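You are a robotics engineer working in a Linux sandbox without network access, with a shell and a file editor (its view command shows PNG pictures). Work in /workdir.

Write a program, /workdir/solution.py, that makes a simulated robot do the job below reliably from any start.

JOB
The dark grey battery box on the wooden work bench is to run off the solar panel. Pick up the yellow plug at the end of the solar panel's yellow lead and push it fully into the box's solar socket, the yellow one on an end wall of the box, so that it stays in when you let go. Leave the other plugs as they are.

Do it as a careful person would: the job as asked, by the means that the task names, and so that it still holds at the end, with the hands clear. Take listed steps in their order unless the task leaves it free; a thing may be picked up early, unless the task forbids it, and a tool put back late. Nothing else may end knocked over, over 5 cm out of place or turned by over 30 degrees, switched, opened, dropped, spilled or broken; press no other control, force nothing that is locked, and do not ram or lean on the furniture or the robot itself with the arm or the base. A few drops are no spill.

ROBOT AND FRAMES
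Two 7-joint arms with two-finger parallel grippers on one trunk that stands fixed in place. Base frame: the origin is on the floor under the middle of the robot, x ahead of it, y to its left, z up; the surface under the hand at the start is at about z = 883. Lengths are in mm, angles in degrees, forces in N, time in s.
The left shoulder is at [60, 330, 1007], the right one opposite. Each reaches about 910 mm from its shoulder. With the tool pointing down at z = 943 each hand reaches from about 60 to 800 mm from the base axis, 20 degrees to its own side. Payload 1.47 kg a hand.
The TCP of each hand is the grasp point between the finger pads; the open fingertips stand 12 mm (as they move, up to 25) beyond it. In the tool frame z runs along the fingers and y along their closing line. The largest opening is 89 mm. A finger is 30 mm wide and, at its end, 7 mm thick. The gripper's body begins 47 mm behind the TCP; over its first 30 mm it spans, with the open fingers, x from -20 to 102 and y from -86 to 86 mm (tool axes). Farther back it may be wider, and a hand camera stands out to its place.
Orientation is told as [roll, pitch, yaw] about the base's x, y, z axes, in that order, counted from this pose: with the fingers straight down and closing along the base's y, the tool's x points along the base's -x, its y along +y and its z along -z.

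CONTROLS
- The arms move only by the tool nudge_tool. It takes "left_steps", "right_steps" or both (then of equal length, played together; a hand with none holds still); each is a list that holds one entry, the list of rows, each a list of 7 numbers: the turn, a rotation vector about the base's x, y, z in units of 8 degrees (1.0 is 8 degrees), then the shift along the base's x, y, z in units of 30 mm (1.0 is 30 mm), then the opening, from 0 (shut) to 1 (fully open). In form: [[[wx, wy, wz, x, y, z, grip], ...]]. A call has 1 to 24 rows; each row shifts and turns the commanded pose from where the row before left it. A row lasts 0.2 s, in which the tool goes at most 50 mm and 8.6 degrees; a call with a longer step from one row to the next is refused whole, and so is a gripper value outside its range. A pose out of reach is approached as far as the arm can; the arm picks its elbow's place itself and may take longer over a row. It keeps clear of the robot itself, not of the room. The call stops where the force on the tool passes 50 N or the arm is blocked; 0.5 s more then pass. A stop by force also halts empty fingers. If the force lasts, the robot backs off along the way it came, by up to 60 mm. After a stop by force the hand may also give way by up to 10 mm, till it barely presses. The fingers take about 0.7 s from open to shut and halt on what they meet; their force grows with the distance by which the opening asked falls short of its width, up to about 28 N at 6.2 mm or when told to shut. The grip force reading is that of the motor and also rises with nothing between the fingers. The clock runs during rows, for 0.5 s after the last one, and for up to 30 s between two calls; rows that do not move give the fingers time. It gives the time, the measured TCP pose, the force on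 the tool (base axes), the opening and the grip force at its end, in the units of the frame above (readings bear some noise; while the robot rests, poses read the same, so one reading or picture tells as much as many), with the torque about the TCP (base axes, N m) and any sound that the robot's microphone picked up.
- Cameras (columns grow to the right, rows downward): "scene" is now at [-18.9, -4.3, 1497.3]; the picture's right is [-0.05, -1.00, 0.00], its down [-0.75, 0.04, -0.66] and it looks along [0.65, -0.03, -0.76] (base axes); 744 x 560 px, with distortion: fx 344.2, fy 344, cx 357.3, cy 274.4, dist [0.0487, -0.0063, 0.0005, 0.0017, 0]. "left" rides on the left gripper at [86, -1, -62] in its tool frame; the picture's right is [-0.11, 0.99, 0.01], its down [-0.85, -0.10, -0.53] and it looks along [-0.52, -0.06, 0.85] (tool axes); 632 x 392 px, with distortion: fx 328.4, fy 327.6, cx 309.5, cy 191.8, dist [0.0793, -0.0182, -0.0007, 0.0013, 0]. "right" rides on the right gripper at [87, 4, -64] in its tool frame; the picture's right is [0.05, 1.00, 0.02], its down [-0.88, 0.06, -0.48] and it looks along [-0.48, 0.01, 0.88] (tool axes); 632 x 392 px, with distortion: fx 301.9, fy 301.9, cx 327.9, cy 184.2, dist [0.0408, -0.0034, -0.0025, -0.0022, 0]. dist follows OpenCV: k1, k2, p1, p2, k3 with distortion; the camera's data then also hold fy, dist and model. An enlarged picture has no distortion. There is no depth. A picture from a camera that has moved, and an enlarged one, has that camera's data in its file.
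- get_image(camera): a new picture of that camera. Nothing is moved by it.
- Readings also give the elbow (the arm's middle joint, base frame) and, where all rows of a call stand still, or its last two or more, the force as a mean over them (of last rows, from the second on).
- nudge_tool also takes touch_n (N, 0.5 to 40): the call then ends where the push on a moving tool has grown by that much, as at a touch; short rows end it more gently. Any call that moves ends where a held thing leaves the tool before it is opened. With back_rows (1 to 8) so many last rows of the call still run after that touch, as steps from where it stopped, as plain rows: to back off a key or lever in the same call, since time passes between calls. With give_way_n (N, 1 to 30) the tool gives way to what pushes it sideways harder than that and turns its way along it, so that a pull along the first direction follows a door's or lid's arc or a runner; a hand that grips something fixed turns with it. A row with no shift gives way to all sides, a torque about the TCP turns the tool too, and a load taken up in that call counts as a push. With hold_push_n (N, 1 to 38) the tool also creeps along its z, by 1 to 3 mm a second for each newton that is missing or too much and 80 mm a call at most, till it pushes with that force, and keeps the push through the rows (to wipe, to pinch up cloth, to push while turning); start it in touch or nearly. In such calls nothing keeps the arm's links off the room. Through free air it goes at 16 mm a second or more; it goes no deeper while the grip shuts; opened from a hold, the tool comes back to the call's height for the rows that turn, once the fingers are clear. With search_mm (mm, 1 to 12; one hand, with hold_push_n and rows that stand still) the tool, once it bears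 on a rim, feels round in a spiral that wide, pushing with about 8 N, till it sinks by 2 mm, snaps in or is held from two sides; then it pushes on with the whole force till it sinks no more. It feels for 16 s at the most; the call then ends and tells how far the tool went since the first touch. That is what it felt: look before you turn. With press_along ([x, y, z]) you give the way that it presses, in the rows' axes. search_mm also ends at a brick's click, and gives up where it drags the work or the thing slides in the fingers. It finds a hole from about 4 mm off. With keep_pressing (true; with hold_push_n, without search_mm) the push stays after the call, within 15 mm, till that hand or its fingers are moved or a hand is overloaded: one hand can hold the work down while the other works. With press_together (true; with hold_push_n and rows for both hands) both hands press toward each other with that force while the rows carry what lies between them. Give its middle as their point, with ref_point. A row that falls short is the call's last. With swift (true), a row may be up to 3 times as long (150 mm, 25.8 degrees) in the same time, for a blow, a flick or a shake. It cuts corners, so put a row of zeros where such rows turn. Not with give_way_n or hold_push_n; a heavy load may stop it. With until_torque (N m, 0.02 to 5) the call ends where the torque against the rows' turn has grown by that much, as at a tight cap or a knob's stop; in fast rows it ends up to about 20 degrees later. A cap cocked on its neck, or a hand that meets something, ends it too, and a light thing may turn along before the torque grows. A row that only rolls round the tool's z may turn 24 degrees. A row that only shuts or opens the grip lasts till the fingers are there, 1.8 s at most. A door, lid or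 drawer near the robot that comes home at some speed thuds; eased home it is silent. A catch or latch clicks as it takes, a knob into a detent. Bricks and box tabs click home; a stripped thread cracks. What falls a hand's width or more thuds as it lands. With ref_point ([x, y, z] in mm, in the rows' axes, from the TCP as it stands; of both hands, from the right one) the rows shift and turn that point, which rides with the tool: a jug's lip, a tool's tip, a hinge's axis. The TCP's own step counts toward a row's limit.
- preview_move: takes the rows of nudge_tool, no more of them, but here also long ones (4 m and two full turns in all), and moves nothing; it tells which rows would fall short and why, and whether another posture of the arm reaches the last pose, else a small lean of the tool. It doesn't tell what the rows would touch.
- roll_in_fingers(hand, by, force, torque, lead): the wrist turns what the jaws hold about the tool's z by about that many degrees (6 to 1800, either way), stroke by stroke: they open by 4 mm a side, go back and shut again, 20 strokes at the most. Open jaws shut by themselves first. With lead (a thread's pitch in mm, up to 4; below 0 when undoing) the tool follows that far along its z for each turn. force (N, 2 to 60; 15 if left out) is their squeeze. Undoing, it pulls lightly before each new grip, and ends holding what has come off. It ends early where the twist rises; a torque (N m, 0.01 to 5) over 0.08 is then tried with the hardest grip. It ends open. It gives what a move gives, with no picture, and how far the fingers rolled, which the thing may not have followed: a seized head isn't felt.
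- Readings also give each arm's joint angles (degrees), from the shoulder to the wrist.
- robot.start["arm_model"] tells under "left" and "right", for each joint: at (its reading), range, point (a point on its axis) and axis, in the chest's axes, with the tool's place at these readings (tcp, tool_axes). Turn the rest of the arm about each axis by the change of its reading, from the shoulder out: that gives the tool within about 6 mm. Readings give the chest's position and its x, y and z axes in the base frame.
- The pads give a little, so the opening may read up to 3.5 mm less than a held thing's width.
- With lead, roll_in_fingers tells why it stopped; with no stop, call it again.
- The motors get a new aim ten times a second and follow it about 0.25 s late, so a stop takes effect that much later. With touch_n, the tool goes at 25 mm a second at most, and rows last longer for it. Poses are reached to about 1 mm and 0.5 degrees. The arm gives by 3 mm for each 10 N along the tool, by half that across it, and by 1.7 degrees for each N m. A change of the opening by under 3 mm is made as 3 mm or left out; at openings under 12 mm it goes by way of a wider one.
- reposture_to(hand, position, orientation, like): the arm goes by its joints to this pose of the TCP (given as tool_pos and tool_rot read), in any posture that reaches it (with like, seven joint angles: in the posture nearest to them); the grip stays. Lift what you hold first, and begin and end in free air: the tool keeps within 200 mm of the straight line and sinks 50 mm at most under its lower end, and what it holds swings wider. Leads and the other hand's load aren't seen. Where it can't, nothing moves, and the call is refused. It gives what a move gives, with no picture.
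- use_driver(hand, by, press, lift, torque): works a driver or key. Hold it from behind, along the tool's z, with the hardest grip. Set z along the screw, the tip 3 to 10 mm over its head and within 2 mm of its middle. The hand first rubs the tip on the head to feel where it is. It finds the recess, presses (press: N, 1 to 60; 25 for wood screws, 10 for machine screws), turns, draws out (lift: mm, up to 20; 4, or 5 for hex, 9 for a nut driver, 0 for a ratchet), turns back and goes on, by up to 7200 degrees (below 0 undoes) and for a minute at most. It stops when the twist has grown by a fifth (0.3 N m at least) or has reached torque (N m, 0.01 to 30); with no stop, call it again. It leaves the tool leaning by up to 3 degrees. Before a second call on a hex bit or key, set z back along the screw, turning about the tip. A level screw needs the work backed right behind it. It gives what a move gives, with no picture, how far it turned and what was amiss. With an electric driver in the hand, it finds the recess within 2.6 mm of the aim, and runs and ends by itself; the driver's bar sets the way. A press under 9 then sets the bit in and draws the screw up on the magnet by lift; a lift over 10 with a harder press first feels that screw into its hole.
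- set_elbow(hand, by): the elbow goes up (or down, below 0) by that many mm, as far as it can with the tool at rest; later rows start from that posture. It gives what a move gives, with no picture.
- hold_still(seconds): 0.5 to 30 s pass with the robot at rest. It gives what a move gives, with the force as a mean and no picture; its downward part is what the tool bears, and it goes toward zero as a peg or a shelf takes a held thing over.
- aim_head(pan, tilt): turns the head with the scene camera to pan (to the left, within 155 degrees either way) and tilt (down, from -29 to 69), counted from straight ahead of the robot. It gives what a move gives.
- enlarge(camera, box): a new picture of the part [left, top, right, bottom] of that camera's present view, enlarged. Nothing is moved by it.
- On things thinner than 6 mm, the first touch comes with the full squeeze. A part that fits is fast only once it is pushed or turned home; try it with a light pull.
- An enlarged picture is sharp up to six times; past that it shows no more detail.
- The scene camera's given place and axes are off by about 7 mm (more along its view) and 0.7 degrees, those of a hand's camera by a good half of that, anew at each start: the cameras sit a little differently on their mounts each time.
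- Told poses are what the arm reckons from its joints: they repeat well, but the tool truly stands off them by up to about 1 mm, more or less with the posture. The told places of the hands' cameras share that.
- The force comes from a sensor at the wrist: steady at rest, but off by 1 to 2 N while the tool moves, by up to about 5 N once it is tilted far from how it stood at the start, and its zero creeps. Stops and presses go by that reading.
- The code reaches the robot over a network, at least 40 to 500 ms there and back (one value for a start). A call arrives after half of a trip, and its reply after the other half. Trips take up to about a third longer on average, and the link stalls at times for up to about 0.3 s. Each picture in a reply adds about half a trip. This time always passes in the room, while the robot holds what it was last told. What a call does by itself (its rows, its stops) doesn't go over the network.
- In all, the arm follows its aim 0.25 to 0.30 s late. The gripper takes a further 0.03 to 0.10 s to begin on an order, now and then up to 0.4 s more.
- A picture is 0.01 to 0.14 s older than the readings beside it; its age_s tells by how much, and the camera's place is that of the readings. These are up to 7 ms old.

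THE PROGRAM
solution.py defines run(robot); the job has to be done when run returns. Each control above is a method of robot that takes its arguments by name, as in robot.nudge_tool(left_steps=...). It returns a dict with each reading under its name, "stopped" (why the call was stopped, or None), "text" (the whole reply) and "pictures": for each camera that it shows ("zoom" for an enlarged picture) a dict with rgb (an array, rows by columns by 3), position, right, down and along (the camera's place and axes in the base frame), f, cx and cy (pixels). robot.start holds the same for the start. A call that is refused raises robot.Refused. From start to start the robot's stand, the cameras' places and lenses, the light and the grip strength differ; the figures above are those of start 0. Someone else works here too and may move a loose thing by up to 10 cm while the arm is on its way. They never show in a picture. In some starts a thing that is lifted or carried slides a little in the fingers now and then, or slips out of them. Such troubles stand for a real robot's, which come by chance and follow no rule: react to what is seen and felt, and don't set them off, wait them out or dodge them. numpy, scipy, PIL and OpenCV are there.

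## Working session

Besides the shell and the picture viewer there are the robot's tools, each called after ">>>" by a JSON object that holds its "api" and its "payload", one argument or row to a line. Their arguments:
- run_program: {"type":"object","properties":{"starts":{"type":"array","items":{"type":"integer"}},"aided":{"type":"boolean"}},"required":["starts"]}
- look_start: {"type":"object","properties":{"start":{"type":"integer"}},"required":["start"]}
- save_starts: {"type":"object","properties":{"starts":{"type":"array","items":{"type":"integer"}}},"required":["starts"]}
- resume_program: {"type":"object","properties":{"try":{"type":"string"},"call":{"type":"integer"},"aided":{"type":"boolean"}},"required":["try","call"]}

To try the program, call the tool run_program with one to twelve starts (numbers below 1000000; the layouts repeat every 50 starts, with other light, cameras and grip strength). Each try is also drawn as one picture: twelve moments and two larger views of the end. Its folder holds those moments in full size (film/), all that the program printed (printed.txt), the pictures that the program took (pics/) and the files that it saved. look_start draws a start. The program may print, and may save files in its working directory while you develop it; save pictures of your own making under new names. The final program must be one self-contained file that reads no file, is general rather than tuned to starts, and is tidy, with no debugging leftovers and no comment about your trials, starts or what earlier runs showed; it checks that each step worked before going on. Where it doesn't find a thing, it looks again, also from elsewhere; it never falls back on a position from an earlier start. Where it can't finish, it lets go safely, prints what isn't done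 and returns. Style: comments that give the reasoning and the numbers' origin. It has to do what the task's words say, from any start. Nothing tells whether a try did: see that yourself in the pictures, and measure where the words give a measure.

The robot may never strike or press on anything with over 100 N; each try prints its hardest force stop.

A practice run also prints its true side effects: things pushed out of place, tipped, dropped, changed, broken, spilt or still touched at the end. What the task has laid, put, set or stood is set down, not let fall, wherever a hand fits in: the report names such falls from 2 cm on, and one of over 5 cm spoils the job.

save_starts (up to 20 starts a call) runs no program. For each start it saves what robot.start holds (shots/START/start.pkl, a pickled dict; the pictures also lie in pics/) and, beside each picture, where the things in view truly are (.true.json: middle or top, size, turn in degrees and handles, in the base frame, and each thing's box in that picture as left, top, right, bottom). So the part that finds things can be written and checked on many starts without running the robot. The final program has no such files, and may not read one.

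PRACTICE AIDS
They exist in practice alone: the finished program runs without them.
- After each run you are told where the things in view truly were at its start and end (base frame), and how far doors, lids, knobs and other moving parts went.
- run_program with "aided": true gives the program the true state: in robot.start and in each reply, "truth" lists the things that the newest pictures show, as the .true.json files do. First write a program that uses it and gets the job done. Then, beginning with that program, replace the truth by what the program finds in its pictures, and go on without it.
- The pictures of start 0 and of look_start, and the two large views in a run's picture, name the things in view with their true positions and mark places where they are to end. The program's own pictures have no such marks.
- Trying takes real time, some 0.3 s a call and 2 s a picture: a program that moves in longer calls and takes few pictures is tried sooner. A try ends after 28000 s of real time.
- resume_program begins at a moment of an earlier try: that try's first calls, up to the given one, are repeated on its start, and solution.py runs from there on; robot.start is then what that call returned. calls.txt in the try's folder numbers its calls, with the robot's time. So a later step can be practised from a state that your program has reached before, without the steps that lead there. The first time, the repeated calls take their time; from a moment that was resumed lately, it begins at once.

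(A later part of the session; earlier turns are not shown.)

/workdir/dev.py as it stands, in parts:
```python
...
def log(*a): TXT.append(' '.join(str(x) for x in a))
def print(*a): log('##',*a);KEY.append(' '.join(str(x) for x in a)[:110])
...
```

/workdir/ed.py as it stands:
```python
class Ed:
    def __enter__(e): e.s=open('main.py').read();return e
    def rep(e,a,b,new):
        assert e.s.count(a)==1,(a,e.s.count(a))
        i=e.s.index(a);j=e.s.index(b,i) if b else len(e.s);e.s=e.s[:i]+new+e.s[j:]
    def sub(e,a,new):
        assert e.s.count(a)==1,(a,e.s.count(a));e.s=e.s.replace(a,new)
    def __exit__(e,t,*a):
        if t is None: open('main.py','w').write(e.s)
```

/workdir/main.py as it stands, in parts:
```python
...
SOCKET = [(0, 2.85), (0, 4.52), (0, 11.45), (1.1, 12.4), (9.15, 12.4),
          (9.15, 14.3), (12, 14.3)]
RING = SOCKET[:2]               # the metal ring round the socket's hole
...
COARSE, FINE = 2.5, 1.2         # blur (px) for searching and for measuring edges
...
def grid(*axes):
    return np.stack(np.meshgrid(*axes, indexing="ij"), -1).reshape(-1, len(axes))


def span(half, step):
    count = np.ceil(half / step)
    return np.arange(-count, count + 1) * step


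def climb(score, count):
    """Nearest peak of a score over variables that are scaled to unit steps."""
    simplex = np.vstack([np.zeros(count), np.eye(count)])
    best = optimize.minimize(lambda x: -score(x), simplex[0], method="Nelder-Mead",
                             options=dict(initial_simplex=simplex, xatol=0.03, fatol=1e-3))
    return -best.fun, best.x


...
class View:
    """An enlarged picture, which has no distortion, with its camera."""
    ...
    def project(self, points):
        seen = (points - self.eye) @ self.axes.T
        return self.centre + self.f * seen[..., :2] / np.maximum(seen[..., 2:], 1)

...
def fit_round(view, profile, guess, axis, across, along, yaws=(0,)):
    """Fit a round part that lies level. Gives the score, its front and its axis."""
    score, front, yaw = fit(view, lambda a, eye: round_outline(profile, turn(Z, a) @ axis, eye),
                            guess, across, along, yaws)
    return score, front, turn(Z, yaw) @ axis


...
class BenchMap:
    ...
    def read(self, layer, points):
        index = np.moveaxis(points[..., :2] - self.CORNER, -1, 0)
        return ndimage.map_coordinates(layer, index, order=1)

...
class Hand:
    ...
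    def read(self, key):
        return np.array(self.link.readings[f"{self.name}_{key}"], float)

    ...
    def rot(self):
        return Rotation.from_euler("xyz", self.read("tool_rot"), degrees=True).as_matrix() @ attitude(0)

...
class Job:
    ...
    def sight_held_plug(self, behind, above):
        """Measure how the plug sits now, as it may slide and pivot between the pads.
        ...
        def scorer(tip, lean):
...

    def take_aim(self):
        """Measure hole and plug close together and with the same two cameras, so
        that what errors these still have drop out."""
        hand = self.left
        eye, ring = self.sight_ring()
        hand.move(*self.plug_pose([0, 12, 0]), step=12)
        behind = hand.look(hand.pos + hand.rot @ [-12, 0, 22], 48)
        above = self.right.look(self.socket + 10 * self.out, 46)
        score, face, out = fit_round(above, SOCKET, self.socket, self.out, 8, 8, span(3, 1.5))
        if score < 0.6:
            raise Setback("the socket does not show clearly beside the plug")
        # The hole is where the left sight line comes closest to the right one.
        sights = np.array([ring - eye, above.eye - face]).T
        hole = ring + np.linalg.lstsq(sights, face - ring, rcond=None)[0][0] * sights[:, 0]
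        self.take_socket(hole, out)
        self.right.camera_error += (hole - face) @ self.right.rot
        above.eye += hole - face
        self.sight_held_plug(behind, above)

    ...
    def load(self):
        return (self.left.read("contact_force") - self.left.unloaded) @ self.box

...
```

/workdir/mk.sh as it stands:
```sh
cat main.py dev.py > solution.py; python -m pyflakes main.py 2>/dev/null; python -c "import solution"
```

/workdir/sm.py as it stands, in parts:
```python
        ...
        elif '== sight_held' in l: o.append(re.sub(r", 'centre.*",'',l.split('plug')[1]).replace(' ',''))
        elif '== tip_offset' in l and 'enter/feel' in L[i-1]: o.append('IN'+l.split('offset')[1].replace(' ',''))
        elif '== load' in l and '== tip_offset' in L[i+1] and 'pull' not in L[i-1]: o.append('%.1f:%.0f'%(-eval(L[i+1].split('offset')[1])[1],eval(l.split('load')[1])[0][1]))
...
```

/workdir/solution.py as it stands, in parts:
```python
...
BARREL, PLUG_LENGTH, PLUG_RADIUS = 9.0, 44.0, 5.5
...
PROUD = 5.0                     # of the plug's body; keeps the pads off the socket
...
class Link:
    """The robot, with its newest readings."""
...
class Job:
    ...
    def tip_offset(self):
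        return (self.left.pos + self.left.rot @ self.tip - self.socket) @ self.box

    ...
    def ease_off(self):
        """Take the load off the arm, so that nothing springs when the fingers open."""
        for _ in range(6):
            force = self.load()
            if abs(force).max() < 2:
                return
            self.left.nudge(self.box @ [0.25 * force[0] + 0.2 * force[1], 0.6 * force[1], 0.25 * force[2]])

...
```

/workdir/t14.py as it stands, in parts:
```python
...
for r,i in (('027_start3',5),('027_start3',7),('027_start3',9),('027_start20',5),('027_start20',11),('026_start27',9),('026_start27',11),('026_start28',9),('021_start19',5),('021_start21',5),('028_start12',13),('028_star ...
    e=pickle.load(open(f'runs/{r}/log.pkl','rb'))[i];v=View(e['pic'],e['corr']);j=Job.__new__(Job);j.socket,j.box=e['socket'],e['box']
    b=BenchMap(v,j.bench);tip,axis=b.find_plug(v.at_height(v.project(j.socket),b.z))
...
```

```bash
cd /workdir && cat > t16.py <<'EOF'
import pickle,glob,sys,main
from main import *
np.set_printoptions(suppress=True,precision=1)
Q=[];_c=main.climb
def cl(s,c): o=_c(s,c);Q.append(o[0]);return o
main.climb=cl
class H: pass
for r in sorted(glob.glob(sys.argv[1])):
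    L=pickle.load(open(r+'/log.pkl','rb'))
    I=[i for i,e in enumerate(L) if e['tag'].endswith('take_aim') and e['cam']=='left']
    for i in I[:1]+I[3:12:3]:
        b,a=L[i],L[i+1];res=[]
        for cut in (0,1):
            p=dict(b['pic']);vb=View(p,b['corr']);va=View(a['pic'],a['corr']);pos,rot=b['L']
            if cut:
                row=int(vb.project(pos+rot@[-17,0,23])[1]);p['rgb']=p['rgb'][:row];vb=View(p,b['corr'])
            j=Job.__new__(Job);j.left=H();j.left.pos,j.left.rot=pos,rot;j.tip,j.lean,j.socket,j.box=b['tip'].copy(),b['lean'],b['socket'],b['box']
            sc,face,out=fit_round(va,SOCKET,j.socket,j.out,8,8,span(3,1.5))
            if not cut:
                s,ring,_=fit_round(vb,RING,j.socket,j.out,7,8)
                if s<1: ring=j.socket
                sights=np.array([ring-vb.eye,va.eye-face]).T
                hole=ring+np.linalg.lstsq(sights,face-ring,rcond=None)[0][0]*sights[:,0]
            va.eye+=hole-face
            try: j.sight_held_plug(vb,va)
            except Setback: res.append('FAIL')
            res.append('%.2f %s %.1f'%(Q[-1],j.tip,j.lean))
        print(r[5:],i,*res,sep=' | ',flush=True)
EOF
python t16.py 'runs/029*'
```

```text
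029_start50 | 9 | 1.23 [-28.4   0.   25.2] 9.6 | 1.14 [-28.4   0.   25.2] 9.5
029_start51 | 18 | 1.38 [-29.5   0.1  23.8] 7.0 | 1.25 [-29.5   0.1  23.8] 7.0
029_start52 | 11 | 1.27 [-28.8   0.   24.5] 9.2 | 1.19 [-28.8   0.1  24.3] 9.0
029_start54 | 13 | 1.24 [-28.2   0.2  24. ] 2.9 | 1.28 [-28.1   0.2  24.2] 5.9
029_start55 | 9 | 1.19 [-28.6  -0.3  25.6] 5.5 | 0.94 [-28.5  -0.3  26.7] 10.2
029_start56 | 9 | 1.35 [-28.5  -0.5  24.8] 6.6 | 1.22 [-28.6  -1.   24.8] 5.9
029_start57 | 9 | 1.22 [-29.2  -0.2  23.8] 7.4 | 1.45 [-29.3  -0.1  23.4] 4.7
029_start58 | 9 | 1.14 [-29.7  -0.4  22.3] 6.1 | 1.13 [-29.7  -0.   22.2] 6.7
029_start58 | 19 | 1.28 [-30.2  -0.2  23.6] 4.7 | 1.21 [-30.2  -0.2  23.6] 4.7
029_start58 | 29 | 1.08 [-29.4  -0.1  23.8] 9.1 | 1.03 [-29.3   0.2  23.8] 8.3
029_start58 | 39 | 1.07 [-27.8  -0.   26.4] 12.1 | 1.00 [-27.7   0.4  26.2] 12.1
029_start59 | 9 | 1.14 [-29.4  -0.3  24.9] 8.9 | 1.03 [-29.4  -0.2  24.8] 8.8
029_start60 | 9 | 1.55 [-30.3  -0.5  24.7] 5.5 | 1.45 [-30.3  -0.4  24.6] 4.7
029_start61 | 9 | 1.36 [-29.   -0.3  25. ] 7.9 | 1.19 [-29.   -0.3  25. ] 8.0
029_start63 | 9 | 1.49 [-30.2  -0.2  25.1] 4.5 | 1.43 [-30.2  -0.2  25.1] 4.5
```

```bash
cd /workdir && cat > e2.py <<'EOF'
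from ed import Ed
with Ed() as e:
    e.rep('''        shifts = grid(span(8, 0.5), [0], span(8, 0.5))''','        # Leaning less,','''        def refine(tip, lean):
            for sigma in (COARSE, FINE):
                score = scorer(tip, lean)
                quality, x = climb(lambda x: score(0.25 * x[:3], sigma, x[3])[0], 4)
                tip, lean = tip + 0.25 * x[:3], lean + x[3]
            return quality, tip, lean

        shifts = grid(span(8, 0.5), [0], span(8, 0.5))
        found = []
        for lean in self.lean + span(15, 2.5):
            scores = scorer(self.tip, lean)(shifts, COARSE)
            found.append((scores.max(), self.tip + shifts[scores.argmax()], lean))
        # The ribs on the plug's tail make side peaks, so several finds are refined.
        found.sort(key=lambda entry: -entry[0])
        quality, tip, lean = max((refine(*entry[1:]) for entry in found[:5]), key=lambda entry: entry[0])
''')
EOF
python e2.py; sed -i "s/(Q\[-1\],j.tip/(max(Q[-9::2]),j.tip/" t16.py; time python t16.py 'runs/029*'; grep -A400 "sight_held_plug" runs/029_start54/full.txt | grep -E "load|tip_offset|snap|gap" | sed 's/.*q \[/q[/' | tr -d '\n' | sed "s/  == load/\nL/g; s/  == tip_offset/ T/g" | cut -c1-150 | head -60
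```

```text
029_start50 | 9 | 1.42 [-28.5   0.2  24.2] 4.6 | 1.33 [-28.5   0.1  24.2] 4.6
029_start51 | 18 | 1.56 [-29.5   0.1  23.5] 5.2 | 1.44 [-29.5   0.1  23.5] 4.5
029_start52 | 11 | 1.43 [-28.9  -0.2  23.9] 5.3 | 1.37 [-28.9  -0.3  23.9] 5.3
029_start54 | 13 | 1.36 [-28.1   0.2  24.2] 5.8 | 1.30 [-28.1   0.2  24.2] 5.9
029_start55 | 9 | 1.21 [-28.6  -0.4  25.5] 4.0 | 1.14 [-28.6  -0.3  25.7] 5.5
029_start56 | 9 | 1.35 [-28.5  -0.5  24.8] 6.6 | 1.22 [-28.6  -1.   24.9] 6.0
029_start57 | 9 | 1.48 [-29.3  -0.1  23.4] 4.7 | 1.45 [-29.3  -0.1  23.4] 4.7
029_start58 | 9 | 1.23 [-29.7   0.1  21.8] 3.2 | 1.19 [-29.7   0.1  21.8] 3.2
029_start58 | 19 | 1.28 [-30.2  -0.2  23.6] 4.7 | 1.21 [-30.2  -0.2  23.6] 4.7
029_start58 | 29 | 1.29 [-29.4   0.3  23.3] 5.3 | 1.26 [-29.4   0.3  23.3] 5.3
029_start58 | 39 | 1.14 [-27.8   0.3  26. ] 8.8 | 1.14 [-27.8   0.5  25.9] 8.7
029_start59 | 9 | 1.35 [-29.6  -0.7  24. ] 4.5 | 1.22 [-29.5  -0.2  24. ] 5.0
029_start60 | 9 | 1.55 [-30.3  -0.4  24.7] 5.6 | 1.45 [-30.3  -0.4  24.6] 4.7
029_start61 | 9 | 1.43 [-29.2  -1.   24.6] 5.1 | 1.37 [-29.2  -1.   24.6] 5.1
029_start63 | 9 | 1.55 [-30.1   0.4  25. ] 5.9 | 1.43 [-30.2  -0.3  25.1] 4.5
 T [0.5, -2.5, 0.4]
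L ([-0.3, 0.7, 0.6], 'right', [-2.2, -7.1, 31.9]) T [0.5, -2.5, 0.4]
L ([0.0, 3.0, 0.9], 'right', [-2.5, -7.3, 32.3]) T [0.4, -2.6, 0.4]
L ([0.4, 4.6, 0.9], 'right', [-2.1, -7.2, 32.0]) T [0.5, -2.5, 0.3]
L ([0.9, 6.3, 1.0], 'right', [-2.1, -7.2, 32.0]) T [0.5, -2.5, 0.3]
L ([-0.2, 8.4, 0.7], 'right', [-2.2, -7.2, 31.9]) T [0.5, -2.7, 0.4]
L ([1.3, 8.7, 0.3], 'right', [-2.1, -7.3, 31.7]) T [0.6, -3.0, 0.3]
L ([-0.4, 11.2, 0.8], 'right', [-2.4, -7.3, 32.0]) T [0.5, -3.6, 0.2]
L ([-0.4, 13.2, 1.0], 'right', [-2.1, -7.3, 31.8]) T [0.5, -3.9, 0.2]
L ([-1.3, 14.8, 1.0], 'right', [-2.3, -7.4, 31.9]) T [0.5, -4.3, 0.4]
L ([-1.2, 16.7, 1.3], 'right', [-2.4, -7.5, 31.7]) T [0.5, -4.5, 0.4]
L ([-0.9, 18.5, 1.1], 'right', [-2.1, -7.4, 31.8]) T [0.6, -4.6, 0.4]
L ([-0.2, 20.0, 1.1], 'right', [-2.4, -7.6, 31.9]) T [0.6, -4.8, 0.4]
L ([0.7, 21.8, 0.2], 'right', [-2.5, -7.6, 31.8]) T [0.7, -4.9, 0.4]
L ([-0.4, 23.4, 0.5], 'right', [-2.4, -7.6, 31.8]) T [0.7, -5.0, 0.4]
L ([0.4, 25.4, 0.5], 'right', [-2.4, -7.7, 31.7]) T [0.5, -5.2, 0.2]
L ([4.5, 20.9, -0.3], 'right', [-5.1, -10.4, 32.3]) T [0.4, -10.2, 0.4]
L ([3.0, 23.1, -0.5], 'right', [-4.4, -10.5, 31.9]) T [0.5, -10.9, 0.3]q[44, 46, -8, 78, -108, 42, -139]  snap
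L ([0.8, 25.1, 0.7], 'right', [-4.8, -11.9, 32.2]) T [0.4, -13.5, -0.1]
L ([1.1, 26.4, -0.1], 'right', [-4.7, -11.6, 32.2]) T [0.3, -13.6, -0.0]
L ([0.7, 27.2, 0.2], 'right', [-4.0, -12.6, 32.0]) T [0.5, -15.0, 0.2]
L ([1.4, 28.4, 0.2], 'right', [-4.5, -12.8, 32.0]) T [0.5, -15.1, 0.1]
L ([1.4, 28.4, 0.2], 'right', [-4.5, -12.8, 32.0])
L ([8.1, 6.4, -2.0], 'right', [-5.2, -12.4, 32.4])
L ([7.0, 2.9, -1.7], 'right', [-4.9, -12.3, 32.3])
L ([3.7, 3.0, -0.4], 'right', [-4.5, -12.2, 32.2])
L ([0.8, 2.7, 0.0], 'right', [-4.3, -12.2, 32.2])
L ([1.9, 2.1, -0.8], 'right', [-4.3, -12.1, 32.0])   PIC 15 release/gap_left right | plug [761.0, -86.0, 952.0] hd -76.0 tilt 90 inhand [-8.2, -1.3, 6
L ([-0.8, 0.8, 0.9], 'right', [-3.4, -11.4, 32.0]) T [-0.6, -7.6, 0.6]
L ([-2.7, 4.1, 1.5], 'right', [-3.0, -11.4, 31.8]) T [-0.6, -7.6, 0.7]
L ([-2.3, 5.8, 1.2], 'right', [-3.0, -11.6, 31.9]) T [-0.6, -7.6, 0.6]
L ([-1.8, 7.4, 1.2], 'right', [-3.3, -11.5, 31.9]) T [-0.5, -7.6, 0.6]
L ([-0.0, 8.5, -0.1], 'right', [-3.5, -11.5, 32.1]) T [-0.5, -7.6, 0.7]
L ([-0.4, 10.5, 0.0], 'right', [-3.3, -11.6, 32.0]) T [-0.5, -7.6, 0.6]
L ([-2.8, 14.2, 1.3], 'right', [-3.0, -11.6, 31.8]) T [-0.4, -7.6, 0.7]
L ([-2.0, 15.7, 0.6], 'right', [-3.0, -11.8, 31.8]) T [-0.3, -7.6, 0.6]
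L ([-1.3, 17.0, 0.8], 'right', [-3.0, -11.7, 31.9]) T [-0.3, -7.6, 0.4]
L ([-0.8, 19.6, 0.4], 'right', [-3.6, -11.9, 32.0]) T [-0.3, -8.2, 0.4]
L ([0.3, 20.7, 0.4], 'right', [-3.0, -12.0, 32.0]) T [-0.3, -8.3, 0.4]
L ([-1.3, 24.8, 1.3], 'right', [-2.5, -12.0, 31.7]) T [-0.0, -8.7, 0.5]
L ([-0.8, 26.6, 1.2], 'right', [-2.9, -12.2, 31.8]) T [-0.0, -8.8, 0.5]
L ([-0.0, 28.4, 1.3], 'right', [-3.0, -12.2, 31.8]) T [0.0, -9.0, 0.4]
L ([1.7, 25.1, 0.2], 'right', [-2.8, -14.3, 31.8]) T [0.3, -11.9, 0.5]
L ([2.2, 27.0, 0.2], 'right', [-2.2, -14.5, 31.8]) T [0.3, -12.1, 0.5]
L ([-0.1, 30.9, 0.5], 'right', [-3.0, -14.8, 31.9]) T [0.3, -12.3, 0.5]
L ([0.8, 31.6, 0.3], 'right', [-2.8, -15.0, 31.7]) T [0.4, -12.4, 0.5]
L ([0.8, 31.6, 0.3], 'right', [-2.8, -15.0, 31.7])
L ([9.3, 6.1, -1.5], 'right', [-3.6, -14.6, 32.0])
L ([5.4, 4.3, -1.0], 'right', [-2.9, -14.5, 32.1])
L ([3.0, 3.0, -0.4], 'right', [-2.8, -14.4, 31.9])
L ([1.3, 3.0, 0.1], 'right', [-2.3, -14.2, 31.8])
L ([1.2, 1.9, -0.5], 'right', [-2.4, -14.1, 31.9])   PIC 16 release/gap_left right | plug [762.0, -89.0, 952.0] hd -83.0 tilt 90 inhand [-8.6, -1.7, 6
real	0m39.058s
user	0m58.048s
sys	0m2.608s
```

```bash
cd /workdir && sed -i "s/# The ribs on the plug's tail make side peaks, so several finds are refined./# The score has side peaks a few degrees apart, so several finds are refined./" main.py && cat > sn.py <<'EOF'
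import glob,re,sys,collections
D=collections.defaultdict(list)
for r in sorted(glob.glob('runs/0[2-9]*_start*')):
    try: t=open(r+'/full.txt').read()
    except: continue
    m=re.search(r'\] +snap',t)
    if not m: continue
    pre=t[t.rfind('sight_held_plug',0,m.start()):m.start()]
    F=[eval(x)[1] for x in re.findall(r'== load \((\[.*?\])',pre)]
    if F: D[int(r.split('start')[1])].append(round(max(F)))
print(sorted(D.items(),key=lambda k:k[0]%50))
EOF
python sn.py
```

```text
[(50, [14]), (51, [13]), (52, [18]), (3, [14, 28, 12, 12]), (54, [25]), (5, [16]), (55, [13]), (6, [10]), (56, [14]), (7, [16]), (57, [15]), (9, [9]), (59, [20]), (10, [18]), (60, [21]), (11, [12]), (61, [21]), (12, [22, 22]), (13, [14]), (63, [10]), (15, [17, 16]), (16, [19]), (17, [22, 23, 24]), (18, [21]), (19, [9]), (20, [14, 13]), (21, [10]), (22, [10, 9]), (23, [22]), (24, [9]), (25, [14]), (26, [16]), (27, [15, 15, 15, 13]), (28, [11, 11, 10, 11]), (29, [17])]
```

```bash
cd /workdir && cat > e2.py <<'EOF'
from ed import Ed
with Ed() as e:
    e.sub('''        deepest = -BARREL - PROUD       # any farther, and it is the box that moves
''','''        # Past barrel and collar it is the box that moves. From 25 N on it does, until
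        # the right arm has taken up the rest, so a tight plug is given 10 mm for that.
        deepest = -BARREL - PROUD - (0 if self.in_socket else 10)
''')
    e.sub('''        self.ease_off()
        self.in_socket =''','''        self.ease_off()
        self.socket = self.socket + min(self.tip_offset()[1] + BARREL, 0) * self.out
        self.in_socket =''')
EOF
python e2.py; cat > hack4.py <<'EOF'

# ======== dev: deaf robot, so the push goes to its limits
_do2=Link.do
def do2(self,c,**k):
    r=_do2(self,c,**k);r.pop('heard',None);return r
Link.do=do2
EOF
sh mk.sh; cat hack4.py >> solution.py
```

```text
(no output)
```

>>> {"api": "run_program", "payload": {
  "starts": [58,54,103,110],
  "aided": true
}}

```text
start 58: the program ran to its end; ended at 177 s after 120 calls; force stops 0; side effects: none; picture: runs/032_start58/film.png
truly, at the start (base frame, mm): solar panel plug middle [518.0, 47.0, 887.0], turned -30.0 degrees; battery box solar socket middle [749.0, -122.0, 949.0], turned 2.0 degrees; modem plug middle [510.0, -246.0, 887.0], turned 2.0 degrees; work light plug middle [452.0, -64.0, 887.0], turned 132.0 degrees; red charger plug middle [564.0, -127.0, 887.0], turned -162.0 degrees; battery box switch middle [653.0, -290.0, 984.0], turned to -13.0 degrees (shut -13.0, open 13.0); fan plug middle [523.0, -369.0, 887.0], turned -173.0 degrees; solar panel lead middle [557.0, 87.0, 884.0]; battery box lid middle [717.0, -259.0, 1039.0], turned to -0.0 degrees (shut 0.0, open 112.0); battery box handle middle [739.0, -257.0, 1052.0], turned to -0.0 degrees (shut 0.0, open 90.0); test lamp head middle [767.0, 254.0, 1348.0], turned to -0.0 degrees (shut 0.0, open 75.0); water glass middle [580.0, 379.0, 931.0], turned -93.0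 degrees; fan lead middle [633.0, -363.0, 884.0]; battery box middle [716.0, -262.0, 954.0], turned -88.0 degrees
truly, at the end (base frame, mm): solar panel plug middle [749.0, -112.0, 949.0], turned -9.0 degrees; battery box solar socket middle [749.0, -132.0, 949.0], turned 3.0 degrees; work light lead middle [638.0, -16.0, 884.0]; solar panel lead middle [653.0, 46.0, 894.0]; work light plug middle [452.0, -64.0, 887.0], turned 132.0 degrees; red charger plug middle [564.0, -127.0, 887.0], turned -162.0 degrees; red charger lead middle [731.0, -93.0, 884.0]; modem plug middle [510.0, -246.0, 887.0], turned 2.0 degrees; battery box middle [717.0, -273.0, 954.0], turned -87.0 degrees; battery box switch middle [654.0, -301.0, 984.0], turned to -13.0 degrees (shut -13.0, open 13.0); battery box lid middle [719.0, -269.0, 1039.0], turned to -0.0 degrees (shut 0.0, open 112.0); battery box handle middle [741.0, -267.0, 1052.0], turned to -0.0 degrees (shut 0.0, open 90.0); work light middle [879.0, -2.0, 971.0], turned -88.0 degrees; fan plug middle [523.0, -369.0, 887.0], turned -173.0 degrees; solar panel middle [768.0, 254.0, 890.0], turned -88.0 degrees; test lamp switch middle [901.0, 69.0, 1125.0], turned to -13.0 degrees (shut -13.0, open 13.0)
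truly, parts that move: battery box switch turns from -13 (shut) to 13 (open) degrees: -13 at the start, -13 to -13 on the way, -13 at the end; battery box lid turns from 0 (shut) to 112 (open) degrees: -0 at the start, -0 to -0 on the way, -0 at the end; battery box handle turns from 0 (shut) to 90 (open) degrees: -0 at the start, -0 to -0 on the way, -0 at the end; test lamp head turns from 0 (shut) to 75 (open) degrees: -0 at the start, -0 to -0 on the way, -0 at the end; work light switch turns from -13 (shut) to 13 (open) degrees: -13 at the start, -13 to -13 on the way, -13 at the end; test lamp switch turns from -13 (shut) to 13 (open) degrees: -13 at the start, -13 to -13 on the way, -13 at the end
Setback: stopped in row 4 (left hand): the held thing left the tool; the commanded pose is now the measured on
gap -0.0
gap -0.0
Done: the yellow plug is home in the solar socket.

start 54: the program ran to its end; ended at 252 s after 163 calls; force stops 0; side effects: none; picture: runs/032_start54/film.png
truly, at the start (base frame, mm): solar panel plug middle [538.0, 126.0, 890.0], turned -25.0 degrees; battery box solar socket middle [763.0, -100.0, 952.0], turned 4.0 degrees; modem plug middle [504.0, -222.0, 890.0], turned -37.0 degrees; work light plug middle [516.0, -61.0, 890.0], turned -164.0 degrees; battery box switch middle [672.0, -272.0, 987.0], turned to -13.0 degrees (shut -13.0, open 13.0); battery box lid middle [736.0, -238.0, 1042.0], turned to -0.0 degrees (shut 0.0, open 112.0); red charger plug middle [581.0, -79.0, 890.0], turned -156.0 degrees
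truly, at the end (base frame, mm): solar panel plug middle [762.0, -92.0, 952.0], turned -102.0 degrees; battery box solar socket middle [764.0, -112.0, 952.0], turned 5.0 degrees; work light plug middle [516.0, -61.0, 890.0], turned -164.0 degrees; red charger plug middle [581.0, -79.0, 890.0], turned -156.0 degrees; work light lead middle [644.0, 36.0, 887.0]; solar panel lead middle [665.0, 85.0, 897.0]; red charger lead middle [759.0, -60.0, 887.0]; modem plug middle [504.0, -222.0, 890.0], turned -37.0 degrees; battery box middle [737.0, -254.0, 957.0], turned -85.0 degrees; battery box switch middle [676.0, -285.0, 987.0], turned to -13.0 degrees (shut -13.0, open 13.0); battery box lid middle [739.0, -250.0, 1042.0], turned to -0.0 degrees (shut 0.0, open 112.0); work light switch middle [874.0, 23.0, 912.0], turned to -13.0 degrees (shut -13.0, open 13.0); battery box handle middle [761.0, -247.0, 1055.0], turned to -0.0 degrees (shut 0.0, open 90.0); work light middle [889.0, 24.0, 974.0], turned -86.0 degrees; solar panel middle [770.0, 277.0, 893.0], turned -86.0 degrees; fan plug middle [629.0, -327.0, 893.0], turned -169.0 degrees
truly, parts that move: battery box switch turns from -13 (shut) to 13 (open) degrees: -13 at the start, -13 to -13 on the way, -13 at the end; battery box lid turns from 0 (shut) to 112 (open) degrees: -0 at the start, -0 to -0 on the way, -0 at the end; battery box handle turns from 0 (shut) to 90 (open) degrees: -0 at the start, -0 to -0 on the way, -0 at the end; work light switch turns from -13 (shut) to 13 (open) degrees: -13 at the start, -13 to -13 on the way, -13 at the end; test lamp switch turns from -13 (shut) to 13 (open) degrees: -13 at the start, -13 to -13 on the way, -13 at the end
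Setback: stopped in row 4 (left hand): the held thing left the tool; the commanded pose is now the measured on
Setback: stopped in row 4 (left hand): the held thing left the tool; the commanded pose is now the measured on
Setback: stopped in row 4 (left hand): the held thing left the tool; the commanded pose is now the measured on
gap -0.0
gap 0.1
Done: the yellow plug is home in the solar socket.

start 103: the program ran to its end; ended at 233 s after 159 calls; force stops 0; side effects: none; picture: runs/032_start103/film.png
truly, at the start (base frame, mm): solar panel plug middle [559.0, -63.0, 890.0], turned -87.0 degrees; battery box solar socket middle [730.0, -239.0, 952.0], turned -6.0 degrees; solar panel lead middle [572.0, 20.0, 887.0]; modem plug middle [424.0, -310.0, 890.0], turned -5.0 degrees; work light plug middle [456.0, -148.0, 890.0], turned 141.0 degrees; test lamp head middle [802.0, 130.0, 1351.0], turned to -0.0 degrees (shut 0.0, open 75.0); battery box switch middle [610.0, -392.0, 987.0], turned to -13.0 degrees (shut -13.0, open 13.0)
truly, at the end (base frame, mm): solar panel plug middle [731.0, -233.0, 952.0], turned -28.0 degrees; battery box solar socket middle [728.0, -252.0, 952.0], turned -6.0 degrees; work light lead middle [639.0, -119.0, 887.0]; work light plug middle [452.0, -151.0, 890.0], turned 141.0 degrees; solar panel lead middle [661.0, -47.0, 897.0]; red charger plug middle [584.0, -230.0, 890.0], turned -141.0 degrees; red charger lead middle [736.0, -202.0, 887.0]; modem plug middle [424.0, -310.0, 890.0], turned -5.0 degrees; battery box middle [675.0, -387.0, 957.0], turned -96.0 degrees; battery box switch middle [608.0, -405.0, 987.0], turned to -13.0 degrees (shut -13.0, open 13.0); battery box lid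 middle [677.0, -384.0, 1042.0], turned to -0.0 degrees (shut 0.0, open 112.0); battery box handle middle [699.0, -385.0, 1055.0], turned to -0.0 degrees (shut 0.0, open 90.0); work light switch middle [861.0, -138.0, 912.0], turned to -13.0 degrees (shut -13.0, open 13.0); work light middle [875.0, -140.0, 974.0], turned -96.0 degrees; fan plug middle [503.0, -432.0, 890.0], turned 165.0 degrees; solar panel middle [803.0, 130.0, 893.0], turned -96.0 degrees
truly, parts that move: test lamp head turns from 0 (shut) to 75 (open) degrees: -0 at the start, -0 to -0 on the way, -0 at the end; battery box switch turns from -13 (shut) to 13 (open) degrees: -13 at the start, -13 to -13 on the way, -13 at the end; battery box lid turns from 0 (shut) to 112 (open) degrees: -0 at the start, -0 to -0 on the way, -0 at the end; battery box handle turns from 0 (shut) to 90 (open) degrees: -0 at the start, -0 to -0 on the way, -0 at the end; work light switch turns from -13 (shut) to 13 (open) degrees: -13 at the start, -13 to -13 on the way, -13 at the end; test lamp switch turns from -13 (shut) to 13 (open) degrees: -13 at the start, -13 to -13 on the way, -13 at the end
Laying the plug where it can be picked up.
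Setback: the fingers did not get a proper hold.
Laying the plug where it can be picked up.
Laying the plug where it can be picked up.
gap -0.0
gap 0.1
Done: the yellow plug is home in the solar socket.

start 110: the program ran to its end; ended at 129 s after 94 calls; force stops 0; side effects: none; picture: runs/032_start110/film.png
truly, at the start (base frame, mm): solar panel plug middle [603.0, 131.0, 879.0], turned -51.0 degrees; battery box solar socket middle [745.0, -58.0, 941.0], turned -3.0 degrees; modem plug middle [451.0, -117.0, 879.0], turned -13.0 degrees; work light plug middle [467.0, -13.0, 879.0], turned 144.0 degrees; battery box switch middle [634.0, -217.0, 976.0], turned to -13.0 degrees (shut -13.0, open 13.0); red charger plug middle [518.0, -55.0, 879.0], turned 136.0 degrees; battery box lid middle [701.0, -192.0, 1031.0], turned to -0.0 degrees (shut 0.0, open 112.0); battery box handle middle [723.0, -192.0, 1044.0], turned to -0.0 degrees (shut 0.0, open 90.0); fan plug middle [509.0, -294.0, 879.0], turned 147.0 degrees; solar panel lead middle [603.0, 197.0, 876.0]; battery box middle [699.0, -195.0, 946.0], turned -93.0 degrees
truly, at the end (base frame, mm): solar panel plug middle [745.0, -49.0, 941.0], turned -174.0 degrees; battery box solar socket middle [744.0, -68.0, 941.0], turned -1.0 degrees; work light lead middle [646.0, 37.0, 876.0]; solar panel lead middle [677.0, 135.0, 887.0]; work light plug middle [467.0, -13.0, 879.0], turned 144.0 degrees; red charger plug middle [518.0, -55.0, 879.0], turned 136.0 degrees; red charger lead middle [744.0, -25.0, 876.0]; modem plug middle [451.0, -117.0, 879.0], turned -13.0 degrees; battery box middle [702.0, -207.0, 946.0], turned -91.0 degrees; battery box switch middle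 [638.0, -231.0, 976.0], turned to -13.0 degrees (shut -13.0, open 13.0); battery box lid middle [704.0, -204.0, 1031.0], turned to -0.0 degrees (shut 0.0, open 112.0); work light switch middle [870.0, 51.0, 901.0], turned to -13.0 degrees (shut -13.0, open 13.0); battery box handle middle [726.0, -203.0, 1044.0], turned to -0.0 degrees (shut 0.0, open 90.0); work light middle [885.0, 50.0, 963.0], turned -93.0 degrees; fan plug middle [509.0, -294.0, 879.0], turned 147.0 degrees; modem lead middle [472.0, -399.0, 876.0]
truly, parts that move: battery box switch turns from -13 (shut) to 13 (open) degrees: -13 at the start, -13 to -13 on the way, -13 at the end; battery box lid turns from 0 (shut) to 112 (open) degrees: -0 at the start, -0 to -0 on the way, -0 at the end; battery box handle turns from 0 (shut) to 90 (open) degrees: -0 at the start, -0 to -0 on the way, -0 at the end; battery box latch turns from 0 (shut) to 80 (open) degrees: -0 at the start, -0 to -0 on the way, -0 at the end; work light switch turns from -13 (shut) to 13 (open) degrees: -13 at the start, -13 to -13 on the way, -13 at the end; test lamp switch turns from -13 (shut) to 13 (open) degrees: -13 at the start, -13 to -13 on the way, -13 at the end
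gap -0.1
gap -0.2
Done: the yellow plug is home in the solar socket.
```

```bash
cd /workdir && for r in runs/032*; do echo $r; python - $r <<'EOF'
import re,sys
t=open(sys.argv[1]+'/full.txt').read();t=t[t.rfind('sight_held_plug'):]
print(t[:80].split('\n')[0]);t=t[:t.find('ease_off')]
print(' '.join('S' if m.group(0).endswith('snap') else '%.0f@%.0f'%(eval(m.group(1))[1],-eval(m.group(2))[1]) for m in re.finditer(r'== load \((\[.*?\]).*\n.*tip_offset (\[.*\])|\] +snap',t)))
EOF
done; grep -B6 -A3 "left the tool" runs/032_start54/full.txt | cut -c1-260 | head -24
```

```text
runs/032_start103
sight_held_plug ([-28.3, -0.0, 23.3], 6.7, 'centre rel sock', [-1.9, 35.3, -0.5]
-0@1 1@1 2@2 4@3 5@4 6@4 8@5 10@6 10@7 S 10@10 11@10 15@10 18@10 19@10 20@10 24@10 25@10 26@10 29@10 29@10 30@11 22@18 27@18 30@18 27@22 29@24 30@25
runs/032_start110
sight_held_plug ([-27.8, 0.5, 23.5], 5.8, 'centre rel sock', [-2.4, 34.5, 0.6])
1@2 3@2 4@2 6@2 7@2 8@3 11@3 11@3 12@4 14@4 15@4 17@4 19@5 20@5 21@5 S 19@10 20@10 22@10 24@10 26@10 24@13 26@14 28@14 28@17 28@18 31@18 28@22 32@23 1@23 -1@9
runs/032_start54
sight_held_plug ([-28.1, 0.4, 23.1], 6.0, 'centre rel sock', [-3.4, 35.1, -0.9])
0@1 1@1 4@2 6@2 7@3 8@3 10@4 12@4 12@4 15@4 17@5 18@5 20@6 S 17@8 19@10 21@10 24@10 25@10 27@10 23@15 25@15 25@16 29@18 29@19 31@19 24@23 30@24 34@24
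runs/032_start58
sight_held_plug ([-30.8, 0.4, 20.8], 6.4, 'centre rel sock', [-1.6, 33.2, 0.8])
-0@1 1@1 4@3 3@3 6@4 8@5 10@5 10@5 9@7 S 9@9 12@10 13@10 16@10 17@10 21@10 21@10 24@10 25@10 26@12 26@12 22@17 26@17 25@19 26@21 29@22 26@24
   PIC 8 hold_box/sight_socket/do2 right | plug [538.0, 126.0, 890.0] hd 66.0 tilt 90 inhand [-4.3, -0.5, 21.2] relsock [-208.7, 235.1, -62.0] sock [763.0, -94.0, 952.0] 4.0
     fit 1.24 [761.4, -95.0, 950.9] moved [-3.6, -3.7, -0.6] yaw -0.0 0.6s
  == take_socket ([761.4, -95.0, 951.5], 4.4, 'err', [-1.2, -1.0, -0.5])
30 hold_box/travel/move/do2 r 50.5 [760.2, -119.4, 1095.1] [37.6, 27.1, -110.6] F [-0.5, -0.6, -0.4] o 0.0 22.5 q [15, 21, 2, 88, -13, 25, -32]  
31 hold_box/feel/do2 r 52.7 [759.7, -118.9, 1081.4] [38.1, 27.3, -110.4] F [-0.2, -0.4, 1.2] o 0.0 23.0 q [15, 21, 1, 90, -14, 23, -31] stopped in row 8 (right hand): the force on the tool changed by as much as was asked; the commanded  
32 hold_box/do2 r 54.5 [758.7, -118.9, 1079.5] [40.5, 28.3, -109.5] F [0.0, -4.6, 26.9] o 0.0 22.2 q [17, 21, 0, 93, -17, 18, -28]  
33 carry/step_back/move/do2 l 56.4 [534.0, 122.2, 981.0] [0.3, -4.8, 59.7] F [0.0, 0.0, 0.1] o 0.0 22.7 q [30, 8, -4, 104, -4, 67, -93] stopped in row 4 (left hand): the held thing left the tool; the commanded pose is now the measured o thud
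## Setback: stopped in row 4 (left hand): the held thing left the tool; the commanded pose is now the measured one.
34 get_clear/retrace/step_back/move/do2 l 58.0 [534.5, 122.3, 979.6] [0.2, -4.8, 59.7] F [-0.1, 0.1, 0.0] o 18.7 0.0 q [30, 8, -4, 104, -4, 66, -93]  
35 get_clear/retrace/step_back/move/do2 l 61.1 [331.9, 279.6, 1149.7] [0.4, -0.1, 20.1] F [0.1, 0.1, 0.2] o 18.7 0.1 q [29, -36, -11, 118, -7, 98, -140]  
36 get_clear/retrace/step_back/raise_elbow/do2 l 62.0 [331.9, 279.6, 1149.6] [0.4, -0.1, 20.1] F [0.1, 0.1, 0.2] o 18.7 0.1 q [29, -36, -11, 118, -7, 98, -140]  
--
   PIC 12 hold_box/sight_socket/do2 right | plug [554.0, 119.0, 890.0] hd 49.0 tilt 90 inhand [-4.4, 0.2, 21.4] relsock [-193.2, 227.0, -62.0] sock [763.0, -94.0, 952.0] 4.0
     fit 1.24 [761.7, -95.0, 950.2] moved [0.3, 0.0, -1.3] yaw 0.0 0.7s
  == take_socket ([761.7, -95.0, 951.5], 4.5, 'err', [-0.9, -1.0, -0.5])
56 hold_box/travel/move/do2 r 96.6 [760.2, -119.1, 1094.9] [37.5, 26.9, -110.7] F [-0.3, -0.5, -0.1] o 0.0 23.0 q [15, 21, 2, 88, -14, 26, -32]  
57 hold_box/feel/do2 r 98.8 [760.0, -118.8, 1081.3] [37.6, 27.0, -110.7] F [-0.3, -0.5, 1.5] o 0.0 22.8 q [15, 21, 1, 90, -14, 24, -31] stopped in row 8 (right hand): the force on the tool changed by as much as was asked; the commanded  
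58 hold_box/do2 r 100.6 [758.9, -118.8, 1079.5] [40.5, 28.0, -109.7] F [-3.1, -6.6, 27.2] o 0.0 22.3 q [17, 21, 0, 92, -17, 19, -28]  
59 carry/step_back/move/do2 l 102.5 [550.2, 117.1, 980.0] [0.3, -4.8, 44.9] F [0.0, 0.3, -0.1] o 0.0 22.1 q [29, 11, -4, 101, -4, 65, -108] stopped in row 4 (left hand): the held thing left the tool; the commanded pose is now the measured o 
## Setback: stopped in row 4 (left hand): the held thing left the tool; the commanded pose is now the measured one.
60 get_clear/retrace/step_back/move/do2 l 104.1 [549.5, 116.9, 981.1] [0.2, -4.9, 44.9] F [0.3, 0.0, -0.1] o 18.7 0.1 q [29, 10, -4, 101, -4, 66, -108]  
61 get_clear/retrace/step_back/move/do2 l 107.5 [333.5, 279.4, 1150.2] [0.2, -0.2, 19.9] F [0.2, 0.2, 0.0] o 18.7 0.0 q [27, -36, -10, 118, -6, 97, -141]  
62 get_clear/retrace/step_back/raise_elbow/do2 l 108.4 [333.5, 279.3, 1150.0] [0.2, -0.2, 19.9] F [0.1, 0.2, 0.0] o 18.7 0.0 q [27, -36, -10, 118, -6, 97, -141]  
--
```

```bash
cd /workdir && cat > sl.py <<'EOF'
import glob,re,collections
D=collections.defaultdict(list);G={True:[],False:[]}
for r in sorted(glob.glob('runs/0[1-9]*_start*')):
    try: L=open(r+'/full.txt').read().split('\n')
    except: continue
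    s='';last=None
    for i,l in enumerate(L):
        if 'PIC' in l and 'hold_box/sight' in l: last=re.search(r'inhand (\[.*?\])',l)
        if 'close_on/grip' in l: op=re.search(r' o (\S+) (\S+)',l).groups()
        if ' carry/step_back/move' in l:
            blk=[];k=i
            while k<len(L) and ' carry/' in L[k]: blk.append(L[k]);k+=1
            sl=[n for n,b in enumerate(blk) if 'left the tool' in b]
            s+=str(sl[0]) if sl else '.'
            if last: G[bool(sl)].append(eval(last.group(1))+[float(x) for x in op])
    if s: D[int(r.split('start')[1])].append(s)
print({k:' '.join(v) for k,v in sorted(D.items())})
import numpy as np
for k in G: print(k,len(G[k]),np.mean(G[k],0).round(2),np.std(G[k],0).round(2))
EOF
python sl.py
```

```text
{0: '.', 1: '. .', 2: '.', 3: '......... . . .. . ..', 4: '0.', 5: '. .', 6: '.', 7: '.', 8: '.', 9: '.', 10: '.', 11: '.', 12: '00. 0..', 13: '.', 14: '.', 15: '100. .', 16: '.', 17: '. .. .', 18: '.', 19: '.', 20: '0. 1.', 21: '.', 22: '. 100. 0..', 23: '.', 24: '.', 25: '0.', 26: '.', 27: '. .. . . .. ..', 28: '.0. . .. .0. 10.0.', 29: '.', 50: '.', 51: '.', 52: '.', 54: '0. 000.', 55: '.', 56: '.', 57: '.', 58: '............... . 0.', 59: '.', 60: '.', 61: '.', 63: '.', 100: '.', 101: '0.', 102: '1.', 103: '.', 104: '.', 110: '.'}
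True 26 [-5.72  0.11 21.33 10.83 27.72] [0.98 0.59 0.51 0.1  0.74]
False 108 [-5.88  0.1  21.4  10.82 27.8 ] [0.91 0.58 0.5  0.1  0.53]
```

```bash
cd /workdir && sh mk.sh && cp main.py main_033.py
```

```text
(no output)
```

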